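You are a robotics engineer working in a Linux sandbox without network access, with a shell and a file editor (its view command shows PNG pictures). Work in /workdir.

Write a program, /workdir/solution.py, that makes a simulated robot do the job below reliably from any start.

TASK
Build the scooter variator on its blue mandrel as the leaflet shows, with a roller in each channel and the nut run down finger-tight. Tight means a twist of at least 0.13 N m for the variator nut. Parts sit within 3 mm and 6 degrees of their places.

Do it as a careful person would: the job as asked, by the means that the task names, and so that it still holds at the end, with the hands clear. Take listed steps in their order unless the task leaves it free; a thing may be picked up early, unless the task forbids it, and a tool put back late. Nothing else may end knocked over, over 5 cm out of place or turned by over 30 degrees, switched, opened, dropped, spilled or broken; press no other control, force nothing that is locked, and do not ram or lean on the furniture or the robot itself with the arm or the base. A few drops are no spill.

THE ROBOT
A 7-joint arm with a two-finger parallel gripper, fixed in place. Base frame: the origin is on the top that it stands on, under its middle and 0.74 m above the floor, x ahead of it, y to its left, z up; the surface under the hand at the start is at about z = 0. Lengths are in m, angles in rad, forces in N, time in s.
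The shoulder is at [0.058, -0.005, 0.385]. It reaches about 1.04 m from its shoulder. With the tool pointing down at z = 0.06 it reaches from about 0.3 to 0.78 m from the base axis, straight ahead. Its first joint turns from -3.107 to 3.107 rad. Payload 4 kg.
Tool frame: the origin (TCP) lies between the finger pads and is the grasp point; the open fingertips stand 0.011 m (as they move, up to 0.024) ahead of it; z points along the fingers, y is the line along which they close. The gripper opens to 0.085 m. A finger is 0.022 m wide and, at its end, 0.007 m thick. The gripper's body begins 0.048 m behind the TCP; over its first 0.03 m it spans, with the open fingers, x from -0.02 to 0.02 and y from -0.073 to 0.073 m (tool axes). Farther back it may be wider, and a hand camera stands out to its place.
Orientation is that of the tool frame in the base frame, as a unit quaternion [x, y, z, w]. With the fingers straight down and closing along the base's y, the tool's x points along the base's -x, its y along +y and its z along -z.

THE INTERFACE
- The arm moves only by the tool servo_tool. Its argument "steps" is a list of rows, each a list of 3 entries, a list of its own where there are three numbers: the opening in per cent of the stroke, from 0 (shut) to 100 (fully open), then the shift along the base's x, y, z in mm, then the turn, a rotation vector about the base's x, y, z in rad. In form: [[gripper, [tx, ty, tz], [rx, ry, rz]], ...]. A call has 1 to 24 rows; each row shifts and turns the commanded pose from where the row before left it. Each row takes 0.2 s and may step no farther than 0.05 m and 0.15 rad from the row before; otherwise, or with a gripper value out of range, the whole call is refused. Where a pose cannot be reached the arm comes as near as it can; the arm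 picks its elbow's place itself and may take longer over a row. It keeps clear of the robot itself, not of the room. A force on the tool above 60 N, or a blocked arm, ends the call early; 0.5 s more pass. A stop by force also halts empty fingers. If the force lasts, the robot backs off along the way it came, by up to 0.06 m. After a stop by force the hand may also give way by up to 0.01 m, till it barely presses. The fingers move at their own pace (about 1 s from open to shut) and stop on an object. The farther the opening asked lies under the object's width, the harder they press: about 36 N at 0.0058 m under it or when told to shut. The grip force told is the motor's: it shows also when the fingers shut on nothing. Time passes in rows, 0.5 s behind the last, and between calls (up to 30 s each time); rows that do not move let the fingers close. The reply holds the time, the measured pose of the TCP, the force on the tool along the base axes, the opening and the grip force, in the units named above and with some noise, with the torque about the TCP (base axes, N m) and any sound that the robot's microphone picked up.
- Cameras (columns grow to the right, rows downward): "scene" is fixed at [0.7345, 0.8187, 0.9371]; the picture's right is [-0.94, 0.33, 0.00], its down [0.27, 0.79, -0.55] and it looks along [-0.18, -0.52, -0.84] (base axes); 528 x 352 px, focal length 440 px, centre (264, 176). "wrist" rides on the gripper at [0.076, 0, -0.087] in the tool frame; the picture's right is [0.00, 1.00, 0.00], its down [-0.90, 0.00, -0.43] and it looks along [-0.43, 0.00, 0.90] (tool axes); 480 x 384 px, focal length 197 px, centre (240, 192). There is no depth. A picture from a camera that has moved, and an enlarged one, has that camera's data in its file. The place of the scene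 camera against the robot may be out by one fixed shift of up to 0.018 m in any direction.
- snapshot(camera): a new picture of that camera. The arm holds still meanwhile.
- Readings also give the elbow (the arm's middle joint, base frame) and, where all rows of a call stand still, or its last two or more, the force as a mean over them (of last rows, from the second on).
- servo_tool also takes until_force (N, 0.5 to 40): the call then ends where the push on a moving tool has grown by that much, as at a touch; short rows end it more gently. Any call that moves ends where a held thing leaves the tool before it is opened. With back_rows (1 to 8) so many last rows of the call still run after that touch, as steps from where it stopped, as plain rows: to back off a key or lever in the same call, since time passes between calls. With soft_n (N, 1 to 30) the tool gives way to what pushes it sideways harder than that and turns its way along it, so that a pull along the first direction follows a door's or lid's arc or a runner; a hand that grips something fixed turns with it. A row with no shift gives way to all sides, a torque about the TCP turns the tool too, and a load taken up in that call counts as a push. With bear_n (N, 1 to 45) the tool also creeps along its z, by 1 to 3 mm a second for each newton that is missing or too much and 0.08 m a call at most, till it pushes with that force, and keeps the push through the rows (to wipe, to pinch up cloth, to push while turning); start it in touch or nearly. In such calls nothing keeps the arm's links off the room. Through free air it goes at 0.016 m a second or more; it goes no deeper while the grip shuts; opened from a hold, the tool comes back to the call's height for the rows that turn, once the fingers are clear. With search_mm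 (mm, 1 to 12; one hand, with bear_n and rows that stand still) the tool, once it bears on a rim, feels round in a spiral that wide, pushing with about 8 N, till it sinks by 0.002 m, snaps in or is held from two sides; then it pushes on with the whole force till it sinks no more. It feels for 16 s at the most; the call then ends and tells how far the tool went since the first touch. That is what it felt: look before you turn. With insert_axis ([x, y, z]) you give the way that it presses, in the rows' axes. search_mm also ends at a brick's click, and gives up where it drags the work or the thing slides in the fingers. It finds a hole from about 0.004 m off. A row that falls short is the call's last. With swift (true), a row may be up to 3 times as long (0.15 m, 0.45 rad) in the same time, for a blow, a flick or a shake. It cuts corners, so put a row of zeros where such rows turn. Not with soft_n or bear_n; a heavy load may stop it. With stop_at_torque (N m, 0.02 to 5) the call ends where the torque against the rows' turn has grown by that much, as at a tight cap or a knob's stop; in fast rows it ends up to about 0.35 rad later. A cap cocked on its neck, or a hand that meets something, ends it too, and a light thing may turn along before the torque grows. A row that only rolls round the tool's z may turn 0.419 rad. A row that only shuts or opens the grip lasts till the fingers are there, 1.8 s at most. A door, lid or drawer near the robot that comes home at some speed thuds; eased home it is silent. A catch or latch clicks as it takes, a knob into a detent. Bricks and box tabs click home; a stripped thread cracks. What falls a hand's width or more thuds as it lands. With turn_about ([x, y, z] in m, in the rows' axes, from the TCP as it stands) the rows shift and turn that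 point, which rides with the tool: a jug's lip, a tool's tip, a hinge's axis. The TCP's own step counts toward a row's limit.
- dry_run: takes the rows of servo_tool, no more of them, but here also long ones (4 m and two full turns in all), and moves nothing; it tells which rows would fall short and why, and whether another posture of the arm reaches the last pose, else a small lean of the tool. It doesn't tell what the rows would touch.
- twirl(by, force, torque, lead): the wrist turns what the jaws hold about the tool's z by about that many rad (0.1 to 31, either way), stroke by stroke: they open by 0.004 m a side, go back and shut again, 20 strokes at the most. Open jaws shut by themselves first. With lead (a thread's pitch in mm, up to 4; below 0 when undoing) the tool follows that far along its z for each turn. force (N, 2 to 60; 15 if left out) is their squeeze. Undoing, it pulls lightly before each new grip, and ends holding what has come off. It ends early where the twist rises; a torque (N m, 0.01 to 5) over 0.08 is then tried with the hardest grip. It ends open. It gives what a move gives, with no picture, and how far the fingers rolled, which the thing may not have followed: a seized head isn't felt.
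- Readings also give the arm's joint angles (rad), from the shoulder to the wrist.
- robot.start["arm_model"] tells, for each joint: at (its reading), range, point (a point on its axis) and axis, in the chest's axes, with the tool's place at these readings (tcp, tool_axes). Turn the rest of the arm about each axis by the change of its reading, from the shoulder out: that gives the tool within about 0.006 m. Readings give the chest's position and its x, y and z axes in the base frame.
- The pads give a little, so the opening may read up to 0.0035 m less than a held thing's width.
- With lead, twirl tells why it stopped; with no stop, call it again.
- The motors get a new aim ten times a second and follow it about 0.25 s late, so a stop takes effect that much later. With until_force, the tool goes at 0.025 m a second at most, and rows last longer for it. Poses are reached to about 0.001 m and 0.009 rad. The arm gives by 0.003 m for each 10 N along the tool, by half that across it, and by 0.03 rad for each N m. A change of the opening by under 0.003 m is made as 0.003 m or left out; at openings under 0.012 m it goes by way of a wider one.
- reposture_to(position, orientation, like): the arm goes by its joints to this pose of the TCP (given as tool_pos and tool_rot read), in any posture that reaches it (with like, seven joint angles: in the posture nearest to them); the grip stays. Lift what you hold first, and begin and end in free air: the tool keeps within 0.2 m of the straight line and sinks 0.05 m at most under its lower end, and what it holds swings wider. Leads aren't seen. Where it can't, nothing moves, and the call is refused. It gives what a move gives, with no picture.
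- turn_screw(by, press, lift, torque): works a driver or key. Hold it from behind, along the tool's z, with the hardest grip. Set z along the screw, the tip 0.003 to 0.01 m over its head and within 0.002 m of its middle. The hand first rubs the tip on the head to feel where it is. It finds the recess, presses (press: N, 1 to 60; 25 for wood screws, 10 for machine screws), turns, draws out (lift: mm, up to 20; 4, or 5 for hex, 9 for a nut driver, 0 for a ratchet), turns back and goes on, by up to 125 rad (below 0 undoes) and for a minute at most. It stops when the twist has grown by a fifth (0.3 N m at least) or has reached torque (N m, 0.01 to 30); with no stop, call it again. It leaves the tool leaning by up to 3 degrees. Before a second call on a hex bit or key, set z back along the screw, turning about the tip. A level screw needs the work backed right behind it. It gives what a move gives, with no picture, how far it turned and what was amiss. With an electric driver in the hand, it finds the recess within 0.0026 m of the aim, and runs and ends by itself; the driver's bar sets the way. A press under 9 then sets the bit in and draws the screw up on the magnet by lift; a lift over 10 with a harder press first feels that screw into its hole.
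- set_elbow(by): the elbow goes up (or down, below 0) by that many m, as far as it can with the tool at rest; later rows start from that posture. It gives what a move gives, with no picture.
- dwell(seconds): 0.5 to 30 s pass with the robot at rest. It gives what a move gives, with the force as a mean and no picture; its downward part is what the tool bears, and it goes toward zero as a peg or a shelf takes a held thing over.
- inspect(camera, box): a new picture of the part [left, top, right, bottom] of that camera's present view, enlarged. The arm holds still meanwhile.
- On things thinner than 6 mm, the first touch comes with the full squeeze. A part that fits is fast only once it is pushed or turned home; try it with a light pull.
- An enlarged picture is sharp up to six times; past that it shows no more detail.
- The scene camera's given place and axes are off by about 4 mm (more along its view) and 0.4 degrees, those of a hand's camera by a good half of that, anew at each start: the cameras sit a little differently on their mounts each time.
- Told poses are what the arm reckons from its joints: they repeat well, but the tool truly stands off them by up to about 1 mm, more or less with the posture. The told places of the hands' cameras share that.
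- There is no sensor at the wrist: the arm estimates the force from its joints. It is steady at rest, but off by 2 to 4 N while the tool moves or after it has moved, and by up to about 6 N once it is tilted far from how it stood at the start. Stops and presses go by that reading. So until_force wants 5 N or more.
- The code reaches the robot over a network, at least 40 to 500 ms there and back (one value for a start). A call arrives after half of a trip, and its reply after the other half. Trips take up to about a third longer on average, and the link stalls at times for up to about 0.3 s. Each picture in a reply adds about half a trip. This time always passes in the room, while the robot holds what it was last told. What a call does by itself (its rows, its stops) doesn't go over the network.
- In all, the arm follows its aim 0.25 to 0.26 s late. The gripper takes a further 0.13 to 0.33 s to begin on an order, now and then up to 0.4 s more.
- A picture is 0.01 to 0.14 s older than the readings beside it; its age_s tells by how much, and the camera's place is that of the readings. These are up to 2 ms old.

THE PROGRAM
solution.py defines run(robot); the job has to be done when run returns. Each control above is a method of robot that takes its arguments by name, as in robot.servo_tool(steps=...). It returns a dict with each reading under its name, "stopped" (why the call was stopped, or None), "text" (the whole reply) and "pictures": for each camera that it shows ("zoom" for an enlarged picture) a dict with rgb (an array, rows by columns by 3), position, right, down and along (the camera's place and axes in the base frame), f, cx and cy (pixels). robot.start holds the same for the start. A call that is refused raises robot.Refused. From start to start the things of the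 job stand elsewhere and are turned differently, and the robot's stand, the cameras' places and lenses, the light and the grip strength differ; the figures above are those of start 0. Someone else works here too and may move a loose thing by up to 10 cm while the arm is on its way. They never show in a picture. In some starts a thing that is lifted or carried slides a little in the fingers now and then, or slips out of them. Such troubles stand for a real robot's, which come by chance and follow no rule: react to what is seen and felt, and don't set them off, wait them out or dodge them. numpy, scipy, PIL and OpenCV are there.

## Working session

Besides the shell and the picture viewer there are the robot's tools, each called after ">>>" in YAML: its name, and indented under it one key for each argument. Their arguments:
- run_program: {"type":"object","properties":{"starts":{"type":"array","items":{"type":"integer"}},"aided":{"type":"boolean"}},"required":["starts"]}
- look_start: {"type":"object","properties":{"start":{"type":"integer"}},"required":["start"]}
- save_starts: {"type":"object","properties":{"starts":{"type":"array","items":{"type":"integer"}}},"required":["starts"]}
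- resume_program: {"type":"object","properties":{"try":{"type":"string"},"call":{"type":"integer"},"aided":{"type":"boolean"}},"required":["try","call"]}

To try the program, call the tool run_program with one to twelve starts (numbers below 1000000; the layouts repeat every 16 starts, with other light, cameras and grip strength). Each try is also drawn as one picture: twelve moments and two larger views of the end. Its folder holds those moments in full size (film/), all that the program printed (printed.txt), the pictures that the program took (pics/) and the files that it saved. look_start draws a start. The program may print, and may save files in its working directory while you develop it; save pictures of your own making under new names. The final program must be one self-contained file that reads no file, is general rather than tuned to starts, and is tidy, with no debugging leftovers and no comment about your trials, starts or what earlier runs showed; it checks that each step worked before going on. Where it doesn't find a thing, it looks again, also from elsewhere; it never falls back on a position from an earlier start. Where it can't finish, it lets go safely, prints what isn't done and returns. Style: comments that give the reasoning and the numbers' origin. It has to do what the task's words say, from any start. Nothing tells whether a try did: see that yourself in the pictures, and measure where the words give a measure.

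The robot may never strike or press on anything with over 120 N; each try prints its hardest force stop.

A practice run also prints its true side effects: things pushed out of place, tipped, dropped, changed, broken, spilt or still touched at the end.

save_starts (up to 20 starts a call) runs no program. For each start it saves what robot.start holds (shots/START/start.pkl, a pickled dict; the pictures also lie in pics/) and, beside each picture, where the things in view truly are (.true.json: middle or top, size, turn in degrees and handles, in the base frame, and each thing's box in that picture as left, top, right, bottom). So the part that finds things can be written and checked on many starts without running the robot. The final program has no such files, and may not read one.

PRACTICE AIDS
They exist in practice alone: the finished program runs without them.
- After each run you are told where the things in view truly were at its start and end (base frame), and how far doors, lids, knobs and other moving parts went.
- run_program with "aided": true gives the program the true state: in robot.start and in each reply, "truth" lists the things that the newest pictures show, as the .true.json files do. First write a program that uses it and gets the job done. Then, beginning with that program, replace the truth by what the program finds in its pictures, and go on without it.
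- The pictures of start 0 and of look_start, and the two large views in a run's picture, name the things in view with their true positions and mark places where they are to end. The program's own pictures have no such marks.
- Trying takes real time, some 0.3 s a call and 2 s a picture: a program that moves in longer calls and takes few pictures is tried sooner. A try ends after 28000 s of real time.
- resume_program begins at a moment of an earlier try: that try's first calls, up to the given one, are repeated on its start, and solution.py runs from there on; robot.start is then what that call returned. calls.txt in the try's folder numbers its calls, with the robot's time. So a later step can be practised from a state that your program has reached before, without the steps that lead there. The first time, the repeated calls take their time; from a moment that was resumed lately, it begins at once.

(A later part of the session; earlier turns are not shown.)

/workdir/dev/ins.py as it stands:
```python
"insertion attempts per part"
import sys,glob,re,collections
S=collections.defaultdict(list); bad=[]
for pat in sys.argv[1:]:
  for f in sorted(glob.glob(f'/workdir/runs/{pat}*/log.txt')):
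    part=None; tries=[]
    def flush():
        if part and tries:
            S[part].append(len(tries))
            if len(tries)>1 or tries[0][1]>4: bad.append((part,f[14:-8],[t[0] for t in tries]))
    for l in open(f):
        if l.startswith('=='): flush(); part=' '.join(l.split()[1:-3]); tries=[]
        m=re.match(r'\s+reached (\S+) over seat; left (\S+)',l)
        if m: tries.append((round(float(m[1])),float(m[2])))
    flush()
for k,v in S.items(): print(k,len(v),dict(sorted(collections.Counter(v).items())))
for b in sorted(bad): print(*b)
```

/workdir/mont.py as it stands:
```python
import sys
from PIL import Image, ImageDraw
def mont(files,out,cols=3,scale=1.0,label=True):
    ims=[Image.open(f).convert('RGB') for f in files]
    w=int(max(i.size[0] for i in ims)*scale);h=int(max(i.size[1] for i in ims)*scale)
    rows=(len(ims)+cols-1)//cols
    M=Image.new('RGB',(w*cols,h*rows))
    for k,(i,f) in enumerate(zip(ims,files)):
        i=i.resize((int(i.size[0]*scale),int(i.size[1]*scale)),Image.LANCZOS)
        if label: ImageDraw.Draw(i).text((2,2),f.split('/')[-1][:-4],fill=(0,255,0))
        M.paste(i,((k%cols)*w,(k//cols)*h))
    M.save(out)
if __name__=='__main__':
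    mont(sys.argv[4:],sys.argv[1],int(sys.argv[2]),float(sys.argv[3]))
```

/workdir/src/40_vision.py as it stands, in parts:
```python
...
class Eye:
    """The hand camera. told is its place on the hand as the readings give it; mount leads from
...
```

>>> run_program:
  starts: [140,141,142,143,144,145,146,147,148,149,150,151]

```text
start 140: the program ran to its end; ended at 2051 s after 870 calls; force stops 0; side effects: none; picture: runs/037_start140/film.png
truly, at the start (base frame, m): starter dog middle [0.095, 0.624, 0.005], turned 75.0 degrees; finned drive face middle [0.233, 0.798, 0.016], turned -92.0 degrees; copper shim middle [0.198, 0.409, 0.015], turned -84.0 degrees; long drive boss middle [0.116, 0.707, 0.018], turned 158.0 degrees; sliding face middle [0.409, 0.774, 0.021], turned -112.0 degrees; roller weight middle [0.457, 0.402, 0.01], turned 52.0 degrees; roller weight middle [0.177, 0.601, 0.01], turned -18.0 degrees; roller weight middle [0.445, 0.479, 0.015], turned -2.0 degrees; roller weight middle [0.359, 0.599, 0.01], turned -142.0 degrees; roller weight middle [0.247, 0.222, 0.01], turned -138.0 degrees; roller weight middle [0.199, 0.558, 0.01], turned 24.0 degrees; ramp plate middle [0.325, 0.395, 0.009], turned -125.0 degrees; slide guide middle [0.117, 0.346, 0.008], turned 144.0 degrees; slide guide middle [0.107, 0.409, 0.008], turned -146.0 degrees; slide guide middle [0.378, 0.247, 0.008], turned -54.0 degrees; spacer collar middle [0.309, 0.277, 0.006], turned -163.0 degrees
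truly, at the end (base frame, m): finned drive face middle [0.295, 0.55, 0.05], turned -107.0 degrees; sliding face middle [0.295, 0.55, 0.088], turned -89.0 degrees; ramp plate middle [0.295, 0.55, 0.106], turned -89.0 degrees; slide guide middle [0.273, 0.509, 0.102], turned -119.0 degrees; slide guide middle [0.271, 0.59, 0.102], turned 121.0 degrees; slide guide middle [0.342, 0.551, 0.102], turned 1.0 degrees; spacer collar middle [0.295, 0.55, 0.121], turned -145.0 degrees; steel washer middle [0.295, 0.551, 0.128], turned -100.0 degrees; variator nut middle [0.295, 0.55, 0.136], turned 123.0 degrees; shim rest middle [0.201, 0.379, 0.007], turned -84.0 degrees; roller holder middle [0.435, 0.555, 0.004], turned -90.0 degrees; variator leaflet middle [0.626, 0.491, 0.133], turned -90.0 degrees
finned drive face: it slipped out
drive boss: it slipped out
slide guide: it slipped out
The variator is built and its nut is tight.

start 141: the program ran to its end; ended at 1934 s after 878 calls; force stops 0; side effects: none; picture: runs/037_start141/film.png
truly, at the start (base frame, m): starter dog middle [0.114, 0.582, 0.005], turned -98.0 degrees; finned drive face middle [0.154, 0.821, 0.016], turned -65.0 degrees; copper shim middle [0.16, 0.474, 0.015], turned -98.0 degrees; long drive boss middle [0.272, 0.699, 0.018], turned 33.0 degrees; sliding face middle [0.366, 0.817, 0.021], turned -78.0 degrees; roller weight middle [0.381, 0.716, 0.01], turned 112.0 degrees; roller weight middle [0.468, 0.633, 0.01], turned 143.0 degrees; roller weight middle [0.355, 0.61, 0.01], turned -36.0 degrees; roller weight middle [0.373, 0.258, 0.01], turned -154.0 degrees; roller weight middle [0.454, 0.338, 0.01], turned -27.0 degrees; roller weight middle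 [0.399, 0.607, 0.01], turned -38.0 degrees; ramp plate middle [0.315, 0.446, 0.009], turned -156.0 degrees; slide guide middle [0.478, 0.282, 0.008], turned 139.0 degrees; slide guide middle [0.273, 0.295, 0.008], turned 74.0 degrees; slide guide middle [0.314, 0.333, 0.008], turned 160.0 degrees; spacer collar middle [0.396, 0.319, 0.006], turned -56.0 degrees
truly, at the end (base frame, m): finned drive face middle [0.295, 0.6, 0.05], turned -88.0 degrees; sliding face middle [0.295, 0.6, 0.088], turned -90.0 degrees; ramp plate middle [0.294, 0.6, 0.106], turned -90.0 degrees; slide guide middle [0.272, 0.56, 0.102], turned -120.0 degrees; slide guide middle [0.272, 0.641, 0.102], turned 120.0 degrees; slide guide middle [0.342, 0.6, 0.102], turned 0.0 degrees; spacer collar middle [0.295, 0.6, 0.121], turned -26.0 degrees; steel washer middle [0.295, 0.6, 0.128], turned -110.0 degrees; variator nut middle [0.295, 0.6, 0.136], turned 1.0 degrees; shim rest middle [0.156, 0.444, 0.007], turned -98.0 degrees; roller holder middle [0.435, 0.606, 0.004], turned -90.0 degrees; variator leaflet middle [0.599, 0.537, 0.133], turned -92.0 degrees
roller: the fingers met something
roller: the fingers met something
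roller: the fingers met something
The variator is built and its nut is tight.

start 142: the program ran to its end; ended at 1683 s after 785 calls; force stops 0; side effects: none; picture: runs/037_start142/film.png
truly, at the start (base frame, m): starter dog middle [0.168, 0.609, 0.005], turned -100.0 degrees; finned drive face middle [0.111, 0.795, 0.016], turned 137.0 degrees; copper shim middle [0.136, 0.51, 0.015], turned -85.0 degrees; long drive boss middle [0.379, 0.598, 0.018], turned 5.0 degrees; sliding face middle [0.386, 0.751, 0.021], turned -92.0 degrees; roller weight middle [0.271, 0.625, 0.01], turned 75.0 degrees; roller weight middle [0.232, 0.577, 0.01], turned 125.0 degrees; roller weight middle [0.38, 0.247, 0.01], turned -30.0 degrees; roller weight middle [0.052, 0.531, 0.01], turned -16.0 degrees; roller weight middle [0.333, 0.263, 0.01], turned -7.0 degrees; roller weight middle [0.212, 0.495, 0.01], turned 129.0 degrees; ramp plate middle [0.325, 0.395, 0.009], turned -125.0 degrees; slide guide middle [0.48, 0.428, 0.008], turned -146.0 degrees; slide guide middle [0.21, 0.311, 0.008], turned -179.0 degrees; slide guide middle [0.458, 0.355, 0.008], turned 79.0 degrees; spacer collar middle [0.491, 0.642, 0.006], turned 172.0 degrees
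truly, at the end (base frame, m): finned drive face middle [0.295, 0.55, 0.05], turned 113.0 degrees; sliding face middle [0.295, 0.55, 0.088], turned -90.0 degrees; ramp plate middle [0.295, 0.55, 0.106], turned -90.0 degrees; slide guide middle [0.272, 0.51, 0.102], turned -120.0 degrees; slide guide middle [0.342, 0.55, 0.102], turned 0.0 degrees; slide guide middle [0.272, 0.591, 0.102], turned 120.0 degrees; spacer collar middle [0.295, 0.55, 0.121], turned 66.0 degrees; steel washer middle [0.295, 0.551, 0.128], turned -107.0 degrees; variator nut middle [0.295, 0.55, 0.136], turned -120.0 degrees; shim rest middle [0.139, 0.48, 0.007], turned -85.0 degrees; roller holder middle [0.435, 0.555, 0.004], turned -90.0 degrees; variator leaflet middle [0.623, 0.5, 0.133], turned -89.0 degrees
The variator is built and its nut is tight.

start 143: the program ran to its end; ended at 1866 s after 835 calls; force stops 0; side effects: none; picture: runs/037_start143/film.png
truly, at the start (base frame, m): starter dog middle [0.554, 0.242, 0.005], turned -36.0 degrees; finned drive face middle [0.548, 0.404, 0.016], turned 152.0 degrees; copper shim middle [0.336, 0.225, 0.015], turned -120.0 degrees; long drive boss middle [0.455, -0.025, 0.018], turned 134.0 degrees; sliding face middle [0.729, 0.269, 0.021], turned -128.0 degrees; roller weight middle [0.393, 0.106, 0.01], turned -49.0 degrees; roller weight middle [0.403, 0.04, 0.01], turned -6.0 degrees; roller weight middle [0.622, 0.0, 0.01], turned -142.0 degrees; roller weight middle [0.522, -0.025, 0.008], turned -20.0 degrees; roller weight middle [0.302, 0.05, 0.01], turned 130.0 degrees; roller weight middle [0.403, 0.187, 0.01], turned 37.0 degrees; ramp plate middle [0.428, 0.284, 0.009], turned 47.0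 degrees; slide guide middle [0.285, 0.098, 0.008], turned -37.0 degrees; slide guide middle [0.282, -0.015, 0.008], turned 18.0 degrees; slide guide middle [0.406, -0.045, 0.008], turned -37.0 degrees; spacer collar middle [0.246, -0.075, 0.006], turned -20.0 degrees
truly, at the end (base frame, m): finned drive face middle [0.492, 0.145, 0.05], turned 175.0 degrees; sliding face middle [0.491, 0.145, 0.088], turned -15.0 degrees; ramp plate middle [0.492, 0.145, 0.106], turned -15.0 degrees; slide guide middle [0.503, 0.19, 0.102], turned 76.0 degrees; slide guide middle [0.446, 0.133, 0.102], turned -164.0 degrees; slide guide middle [0.525, 0.112, 0.102], turned -45.0 degrees; spacer collar middle [0.492, 0.145, 0.121], turned -48.0 degrees; steel washer middle [0.492, 0.145, 0.128], turned -157.0 degrees; variator nut middle [0.491, 0.145, 0.136], turned 18.0 degrees; shim rest middle [0.321, 0.199, 0.007], turned -120.0 degrees; roller holder middle [0.603, 0.079, 0.004], turned -138.0 degrees; variator leaflet middle [0.708, -0.1, 0.133], turned -134.0 degrees
The variator is built and its nut is tight.

start 144: the program ran to its end; ended at 1709 s after 769 calls; force stops 0; side effects: none; picture: runs/037_start144/film.png
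truly, at the start (base frame, m): starter dog middle [0.549, 0.43, 0.005], turned 6.0 degrees; finned drive face middle [0.691, 0.47, 0.016], turned -67.0 degrees; copper shim middle [0.485, 0.352, 0.015], turned -113.0 degrees; long drive boss middle [0.618, 0.337, 0.018], turned -94.0 degrees; sliding face middle [0.899, 0.315, 0.021], turned 23.0 degrees; roller weight middle [0.617, 0.098, 0.01], turned -27.0 degrees; roller weight middle [0.72, 0.305, 0.01], turned 83.0 degrees; roller weight middle [0.764, 0.339, 0.01], turned 96.0 degrees; roller weight middle [0.624, 0.019, 0.01], turned -147.0 degrees; roller weight middle [0.745, 0.23, 0.01], turned -134.0 degrees; roller weight middle [0.513, -0.123, 0.01], turned 90.0 degrees; ramp plate middle [0.511, 0.063, 0.009], turned 105.0 degrees; slide guide middle [0.382, 0.269, 0.008], turned 77.0 degrees; slide guide middle [0.682, 0.138, 0.008], turned -115.0 degrees; slide guide middle [0.421, 0.365, 0.008], turned -161.0 degrees; spacer collar middle [0.482, -0.086, 0.006], turned -89.0 degrees
truly, at the end (base frame, m): finned drive face middle [0.633, 0.215, 0.05], turned -73.0 degrees; sliding face middle [0.634, 0.216, 0.088], turned -15.0 degrees; ramp plate middle [0.633, 0.216, 0.106], turned 105.0 degrees; slide guide middle [0.645, 0.261, 0.102], turned 75.0 degrees; slide guide middle [0.588, 0.203, 0.102], turned -165.0 degrees; slide guide middle [0.667, 0.182, 0.102], turned -45.0 degrees; spacer collar middle [0.633, 0.216, 0.121], turned -54.0 degrees; steel washer middle [0.633, 0.216, 0.128], turned -146.0 degrees; variator nut middle [0.633, 0.216, 0.136], turned 20.0 degrees; shim rest middle [0.473, 0.325, 0.007], turned -112.0 degrees; roller holder middle [0.735, 0.12, 0.004], turned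 -135.0 degrees
sliding face: the arm fell short of its aim
The variator is built and its nut is tight.

start 145: the program ran to its end; ended at 1771 s after 777 calls; force stops 0; side effects: none; picture: runs/037_start145/film.png
truly, at the start (base frame, m): starter dog middle [0.52, 0.28, 0.005], turned -23.0 degrees; finned drive face middle [0.619, 0.505, 0.016], turned -105.0 degrees; copper shim middle [0.456, 0.199, 0.015], turned -154.0 degrees; long drive boss middle [0.689, 0.303, 0.018], turned 172.0 degrees; sliding face middle [0.808, 0.336, 0.021], turned -133.0 degrees; roller weight middle [0.635, -0.004, 0.01], turned 52.0 degrees; roller weight middle [0.553, -0.144, 0.01], turned -134.0 degrees; roller weight middle [0.607, 0.328, 0.01], turned -145.0 degrees; roller weight middle [0.446, 0.061, 0.01], turned -168.0 degrees; roller weight middle [0.686, 0.155, 0.01], turned 18.0 degrees; roller weight middle [0.72, 0.027, 0.01], turned 61.0 degrees; ramp plate middle [0.554, 0.08, 0.009], turned 142.0 degrees; slide guide middle [0.458, 0.319, 0.008], turned -92.0 degrees; slide guide middle [0.349, 0.133, 0.008], turned -169.0 degrees; slide guide middle [0.544, -0.052, 0.008], turned -152.0 degrees; spacer collar middle [0.333, 0.069, 0.006], turned 176.0 degrees
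truly, at the end (base frame, m): finned drive face middle [0.633, 0.216, 0.05], turned -135.0 degrees; sliding face middle [0.633, 0.216, 0.088], turned -135.0 degrees; ramp plate middle [0.633, 0.216, 0.106], turned 104.0 degrees; slide guide middle [0.646, 0.261, 0.102], turned 75.0 degrees; slide guide middle [0.588, 0.204, 0.102], turned -166.0 degrees; slide guide middle [0.666, 0.182, 0.102], turned -45.0 degrees; spacer collar middle [0.633, 0.216, 0.121], turned -172.0 degrees; steel washer middle [0.634, 0.216, 0.128], turned -159.0 degrees; variator nut middle [0.633, 0.216, 0.136], turned -174.0 degrees; shim rest middle [0.43, 0.183, 0.007], turned -157.0 degrees; roller holder middle [0.735, 0.12, 0.004], turned -135.0 degrees; variator leaflet middle [0.864, -0.013, 0.133], turned -135.0 degrees
The variator is built and its nut is tight.

start 146: the program ran to its end; ended at 1774 s after 723 calls; force stops 0; side effects: none; picture: runs/037_start146/film.png
truly, at the start (base frame, m): starter dog middle [0.115, 0.531, 0.005], turned -157.0 degrees; finned drive face middle [0.089, 0.732, 0.016], turned -105.0 degrees; copper shim middle [0.205, 0.445, 0.015], turned -90.0 degrees; long drive boss middle [0.28, 0.66, 0.018], turned -4.0 degrees; sliding face middle [0.425, 0.771, 0.021], turned 13.0 degrees; roller weight middle [0.314, 0.276, 0.01], turned 126.0 degrees; roller weight middle [0.203, 0.624, 0.01], turned -10.0 degrees; roller weight middle [0.211, 0.72, 0.01], turned 56.0 degrees; roller weight middle [0.37, 0.623, 0.01], turned -128.0 degrees; roller weight middle [0.169, 0.255, 0.01], turned -112.0 degrees; roller weight middle [0.374, 0.494, 0.01], turned 117.0 degrees; ramp plate middle [0.299, 0.411, 0.009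], turned 90.0 degrees; slide guide middle [0.216, 0.499, 0.008], turned -179.0 degrees; slide guide middle [0.417, 0.283, 0.008], turned 103.0 degrees; slide guide middle [0.376, 0.297, 0.008], turned 153.0 degrees; spacer collar middle [0.091, 0.426, 0.006], turned -58.0 degrees
truly, at the end (base frame, m): finned drive face middle [0.295, 0.55, 0.05], turned -122.0 degrees; sliding face middle [0.294, 0.551, 0.088], turned 28.0 degrees; ramp plate middle [0.295, 0.55, 0.106], turned 148.0 degrees; slide guide middle [0.27, 0.511, 0.102], turned -122.0 degrees; slide guide middle [0.272, 0.592, 0.102], turned 119.0 degrees; slide guide middle [0.342, 0.549, 0.102], turned -1.0 degrees; spacer collar middle [0.295, 0.55, 0.121], turned -70.0 degrees; steel washer middle [0.295, 0.551, 0.128], turned -116.0 degrees; variator nut middle [0.295, 0.55, 0.136], turned 61.0 degrees; shim rest middle [0.205, 0.415, 0.007], turned -90.0 degrees; roller holder middle [0.435, 0.555, 0.004], turned -90.0 degrees
The variator is built and its nut is tight.

start 147: the program ran to its end; ended at 2258 s after 1062 calls; force stops 0; side effects: none; picture: runs/037_start147/film.png
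truly, at the start (base frame, m): starter dog middle [0.382, 0.25, 0.005], turned -105.0 degrees; finned drive face middle [0.655, 0.483, 0.016], turned -158.0 degrees; copper shim middle [0.499, 0.18, 0.015], turned -133.0 degrees; long drive boss middle [0.69, 0.314, 0.018], turned 119.0 degrees; sliding face middle [0.862, 0.308, 0.021], turned -124.0 degrees; roller weight middle [0.55, 0.246, 0.01], turned -59.0 degrees; roller weight middle [0.619, 0.363, 0.01], turned 110.0 degrees; roller weight middle [0.729, 0.206, 0.01], turned 56.0 degrees; roller weight middle [0.445, -0.075, 0.01], turned -4.0 degrees; roller weight middle [0.55, -0.11, 0.01], turned 43.0 degrees; roller weight middle [0.665, 0.147, 0.01], turned 140.0 degrees; ramp plate middle [0.532, 0.035, 0.009], turned -70.0 degrees; slide guide middle [0.6, 0.261, 0.008], turned -32.0 degrees; slide guide middle [0.54, -0.159, 0.008], turned 150.0 degrees; slide guide middle [0.36, 0.111, 0.008], turned -46.0 degrees; spacer collar middle [0.506, 0.398, 0.006], turned 154.0 degrees
truly, at the end (base frame, m): finned drive face middle [0.633, 0.216, 0.05], turned -163.0 degrees; sliding face middle [0.633, 0.216, 0.088], turned -15.0 degrees; ramp plate middle [0.633, 0.216, 0.106], turned -14.0 degrees; slide guide middle [0.645, 0.262, 0.102], turned 75.0 degrees; slide guide middle [0.588, 0.203, 0.102], turned -165.0 degrees; slide guide middle [0.667, 0.183, 0.102], turned -45.0 degrees; spacer collar middle [0.633, 0.215, 0.121], turned 136.0 degrees; steel washer middle [0.633, 0.215, 0.128], turned -169.0 degrees; variator nut middle [0.633, 0.216, 0.136], turned 136.0 degrees; shim rest middle [0.479, 0.158, 0.007], turned -133.0 degrees; roller holder middle [0.735, 0.12, 0.004], turned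 -135.0 degrees
sliding face: it isn't where it was
sliding face: the arm fell short of its aim
slide guide: it slipped out
The variator is built and its nut is tight.

start 148: the program ran to its end; ended at 2205 s after 893 calls; force stops 0; side effects: none; picture: runs/037_start148/film.png
truly, at the start (base frame, m): starter dog middle [0.195, 0.645, 0.005], turned 29.0 degrees; finned drive face middle [0.16, 0.768, 0.016], turned 5.0 degrees; copper shim middle [0.203, 0.468, 0.015], turned -103.0 degrees; long drive boss middle [0.338, 0.706, 0.018], turned 136.0 degrees; sliding face middle [0.401, 0.81, 0.021], turned -75.0 degrees; roller weight middle [0.351, 0.647, 0.01], turned -90.0 degrees; roller weight middle [0.477, 0.533, 0.01], turned -38.0 degrees; roller weight middle [0.381, 0.581, 0.01], turned 33.0 degrees; roller weight middle [0.205, 0.586, 0.01], turned -120.0 degrees; roller weight middle [0.472, 0.588, 0.008], turned -98.0 degrees; roller weight middle [0.282, 0.288, 0.01], turned 153.0 degrees; ramp plate middle [0.325, 0.445, 0.009], turned -125.0 degrees; slide guide middle [0.427, 0.292, 0.008], turned 103.0 degrees; slide guide middle [0.364, 0.311, 0.008], turned -65.0 degrees; slide guide middle [0.233, 0.291, 0.008], turned 31.0 degrees; spacer collar middle [0.13, 0.431, 0.006], turned -179.0 degrees
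truly, at the end (base frame, m): finned drive face middle [0.295, 0.6, 0.05], turned -14.0 degrees; sliding face middle [0.295, 0.601, 0.088], turned -92.0 degrees; ramp plate middle [0.295, 0.6, 0.106], turned -92.0 degrees; slide guide middle [0.272, 0.643, 0.102], turned 119.0 degrees; slide guide middle [0.342, 0.599, 0.102], turned -2.0 degrees; slide guide middle [0.27, 0.561, 0.102], turned -122.0 degrees; spacer collar middle [0.295, 0.6, 0.121], turned 171.0 degrees; steel washer middle [0.295, 0.6, 0.128], turned -113.0 degrees; variator nut middle [0.295, 0.6, 0.136], turned 63.0 degrees; shim rest middle [0.196, 0.439, 0.007], turned -103.0 degrees; roller holder middle [0.435, 0.605, 0.004], turned -90.0 degrees; variator leaflet middle [0.614, 0.535, 0.133], turned -90.0 degrees
roller: it slipped out
The variator is built and its nut is tight.

start 149: the program ran to its end; ended at 1730 s after 788 calls; force stops 0; side effects: none; picture: runs/037_start149/film.png
truly, at the start (base frame, m): starter dog middle [0.717, 0.278, 0.005], turned 146.0 degrees; finned drive face middle [0.647, 0.521, 0.016], turned 29.0 degrees; copper shim middle [0.456, 0.205, 0.015], turned -132.0 degrees; long drive boss middle [0.53, 0.367, 0.018], turned -154.0 degrees; sliding face middle [0.878, 0.291, 0.021], turned 161.0 degrees; roller weight middle [0.67, 0.141, 0.01], turned 136.0 degrees; roller weight middle [0.852, 0.169, 0.01], turned 163.0 degrees; roller weight middle [0.716, 0.18, 0.01], turned 46.0 degrees; roller weight middle [0.738, 0.041, 0.01], turned 142.0 degrees; roller weight middle [0.528, 0.246, 0.01], turned -178.0 degrees; roller weight middle [0.665, 0.317, 0.01], turned -80.0 degrees; ramp plate middle [0.536, 0.086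, 0.009], turned -162.0 degrees; slide guide middle [0.466, 0.284, 0.008], turned 117.0 degrees; slide guide middle [0.349, 0.1, 0.008], turned -43.0 degrees; slide guide middle [0.486, -0.063, 0.008], turned -160.0 degrees; spacer collar middle [0.364, 0.216, 0.006], turned -16.0 degrees
truly, at the end (base frame, m): finned drive face middle [0.633, 0.216, 0.05], turned -3.0 degrees; sliding face middle [0.633, 0.216, 0.088], turned 105.0 degrees; ramp plate middle [0.633, 0.216, 0.106], turned -135.0 degrees; slide guide middle [0.645, 0.261, 0.102], turned 75.0 degrees; slide guide middle [0.666, 0.183, 0.102], turned -45.0 degrees; slide guide middle [0.588, 0.204, 0.102], turned -165.0 degrees; spacer collar middle [0.633, 0.216, 0.121], turned -48.0 degrees; steel washer middle [0.634, 0.216, 0.128], turned -167.0 degrees; variator nut middle [0.633, 0.216, 0.136], turned -101.0 degrees; shim rest middle [0.436, 0.183, 0.007], turned -132.0 degrees; roller holder middle [0.735, 0.12, 0.004], turned -135.0 degrees; variator leaflet middle [0.844, -0.035, 0.133], turned -137.0 degrees
sliding face: the arm fell short of its aim
The variator is built and its nut is tight.

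start 150: the program ran to its end; ended at 1751 s after 776 calls; force stops 0; side effects: none; picture: runs/037_start150/film.png
truly, at the start (base frame, m): starter dog middle [0.44, 0.304, 0.005], turned 135.0 degrees; finned drive face middle [0.571, 0.369, 0.016], turned -43.0 degrees; copper shim middle [0.329, 0.124, 0.015], turned -139.0 degrees; long drive boss middle [0.326, 0.222, 0.018], turned 108.0 degrees; sliding face middle [0.722, 0.215, 0.021], turned 50.0 degrees; roller weight middle [0.456, -0.113, 0.01], turned 68.0 degrees; roller weight middle [0.438, 0.209, 0.01], turned -145.0 degrees; roller weight middle [0.406, 0.177, 0.01], turned -149.0 degrees; roller weight middle [0.518, 0.254, 0.01], turned 86.0 degrees; roller weight middle [0.405, 0.255, 0.01], turned -69.0 degrees; roller weight middle [0.603, 0.19, 0.01], turned 154.0 degrees; ramp plate middle [0.392, 0.013, 0.009], turned -116.0 degrees; slide guide middle [0.25, 0.272, 0.008], turned 8.0 degrees; slide guide middle [0.26, -0.018, 0.008], turned 17.0 degrees; slide guide middle [0.49, -0.076, 0.008], turned -43.0 degrees; spacer collar middle [0.176, 0.051, 0.006], turned 88.0 degrees
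truly, at the end (base frame, m): finned drive face middle [0.491, 0.145, 0.05], turned -48.0 degrees; sliding face middle [0.491, 0.145, 0.088], turned 104.0 degrees; ramp plate middle [0.491, 0.145, 0.106], turned -136.0 degrees; slide guide middle [0.505, 0.19, 0.102], turned 74.0 degrees; slide guide middle [0.524, 0.111, 0.102], turned -46.0 degrees; slide guide middle [0.446, 0.134, 0.102], turned -166.0 degrees; spacer collar middle [0.492, 0.145, 0.121], turned 70.0 degrees; steel washer middle [0.492, 0.144, 0.128], turned -146.0 degrees; variator nut middle [0.491, 0.145, 0.136], turned -102.0 degrees; shim rest middle [0.306, 0.105, 0.007], turned -139.0 degrees; roller holder middle [0.594, 0.049, 0.004], turned -135.0 degrees; variator leaflet middle [0.685, -0.104, 0.133], turned -135.0 degrees
The variator is built and its nut is tight.

start 151: the program ran to its end; ended at 1626 s after 762 calls; force stops 0; side effects: none; picture: runs/037_start151/film.png
truly, at the start (base frame, m): starter dog middle [0.323, 0.614, 0.005], turned 94.0 degrees; finned drive face middle [0.064, 0.722, 0.016], turned 31.0 degrees; copper shim middle [0.105, 0.419, 0.015], turned -67.0 degrees; long drive boss middle [0.223, 0.358, 0.018], turned 47.0 degrees; sliding face middle [0.286, 0.736, 0.021], turned 155.0 degrees; roller weight middle [0.406, 0.709, 0.01], turned -92.0 degrees; roller weight middle [0.316, 0.547, 0.01], turned 17.0 degrees; roller weight middle [0.381, 0.411, 0.017], turned 120.0 degrees; roller weight middle [0.372, 0.22, 0.01], turned 161.0 degrees; roller weight middle [0.285, 0.389, 0.01], turned 66.0 degrees; roller weight middle [0.431, 0.483, 0.01], turned 32.0 degrees; ramp plate middle [0.09, 0.541, 0.009],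 turned -35.0 degrees; slide guide middle [0.302, 0.473, 0.008], turned -134.0 degrees; slide guide middle [0.364, 0.329, 0.008], turned -140.0 degrees; slide guide middle [0.435, 0.443, 0.008], turned -7.0 degrees; spacer collar middle [0.289, 0.264, 0.006], turned 14.0 degrees
truly, at the end (base frame, m): finned drive face middle [0.245, 0.5, 0.05], turned 66.0 degrees; sliding face middle [0.245, 0.5, 0.088], turned 150.0 degrees; ramp plate middle [0.245, 0.5, 0.106], turned -89.0 degrees; slide guide middle [0.222, 0.459, 0.102], turned -120.0 degrees; slide guide middle [0.292, 0.501, 0.102], turned 0.0 degrees; slide guide middle [0.221, 0.541, 0.102], turned 121.0 degrees; spacer collar middle [0.245, 0.5, 0.121], turned 15.0 degrees; steel washer middle [0.245, 0.501, 0.128], turned -114.0 degrees; variator nut middle [0.245, 0.5, 0.136], turned 123.0 degrees; shim rest middle [0.116, 0.391, 0.007], turned -67.0 degrees; roller holder middle [0.385, 0.505, 0.004], turned -90.0 degrees
The variator is built and its nut is tight.
```

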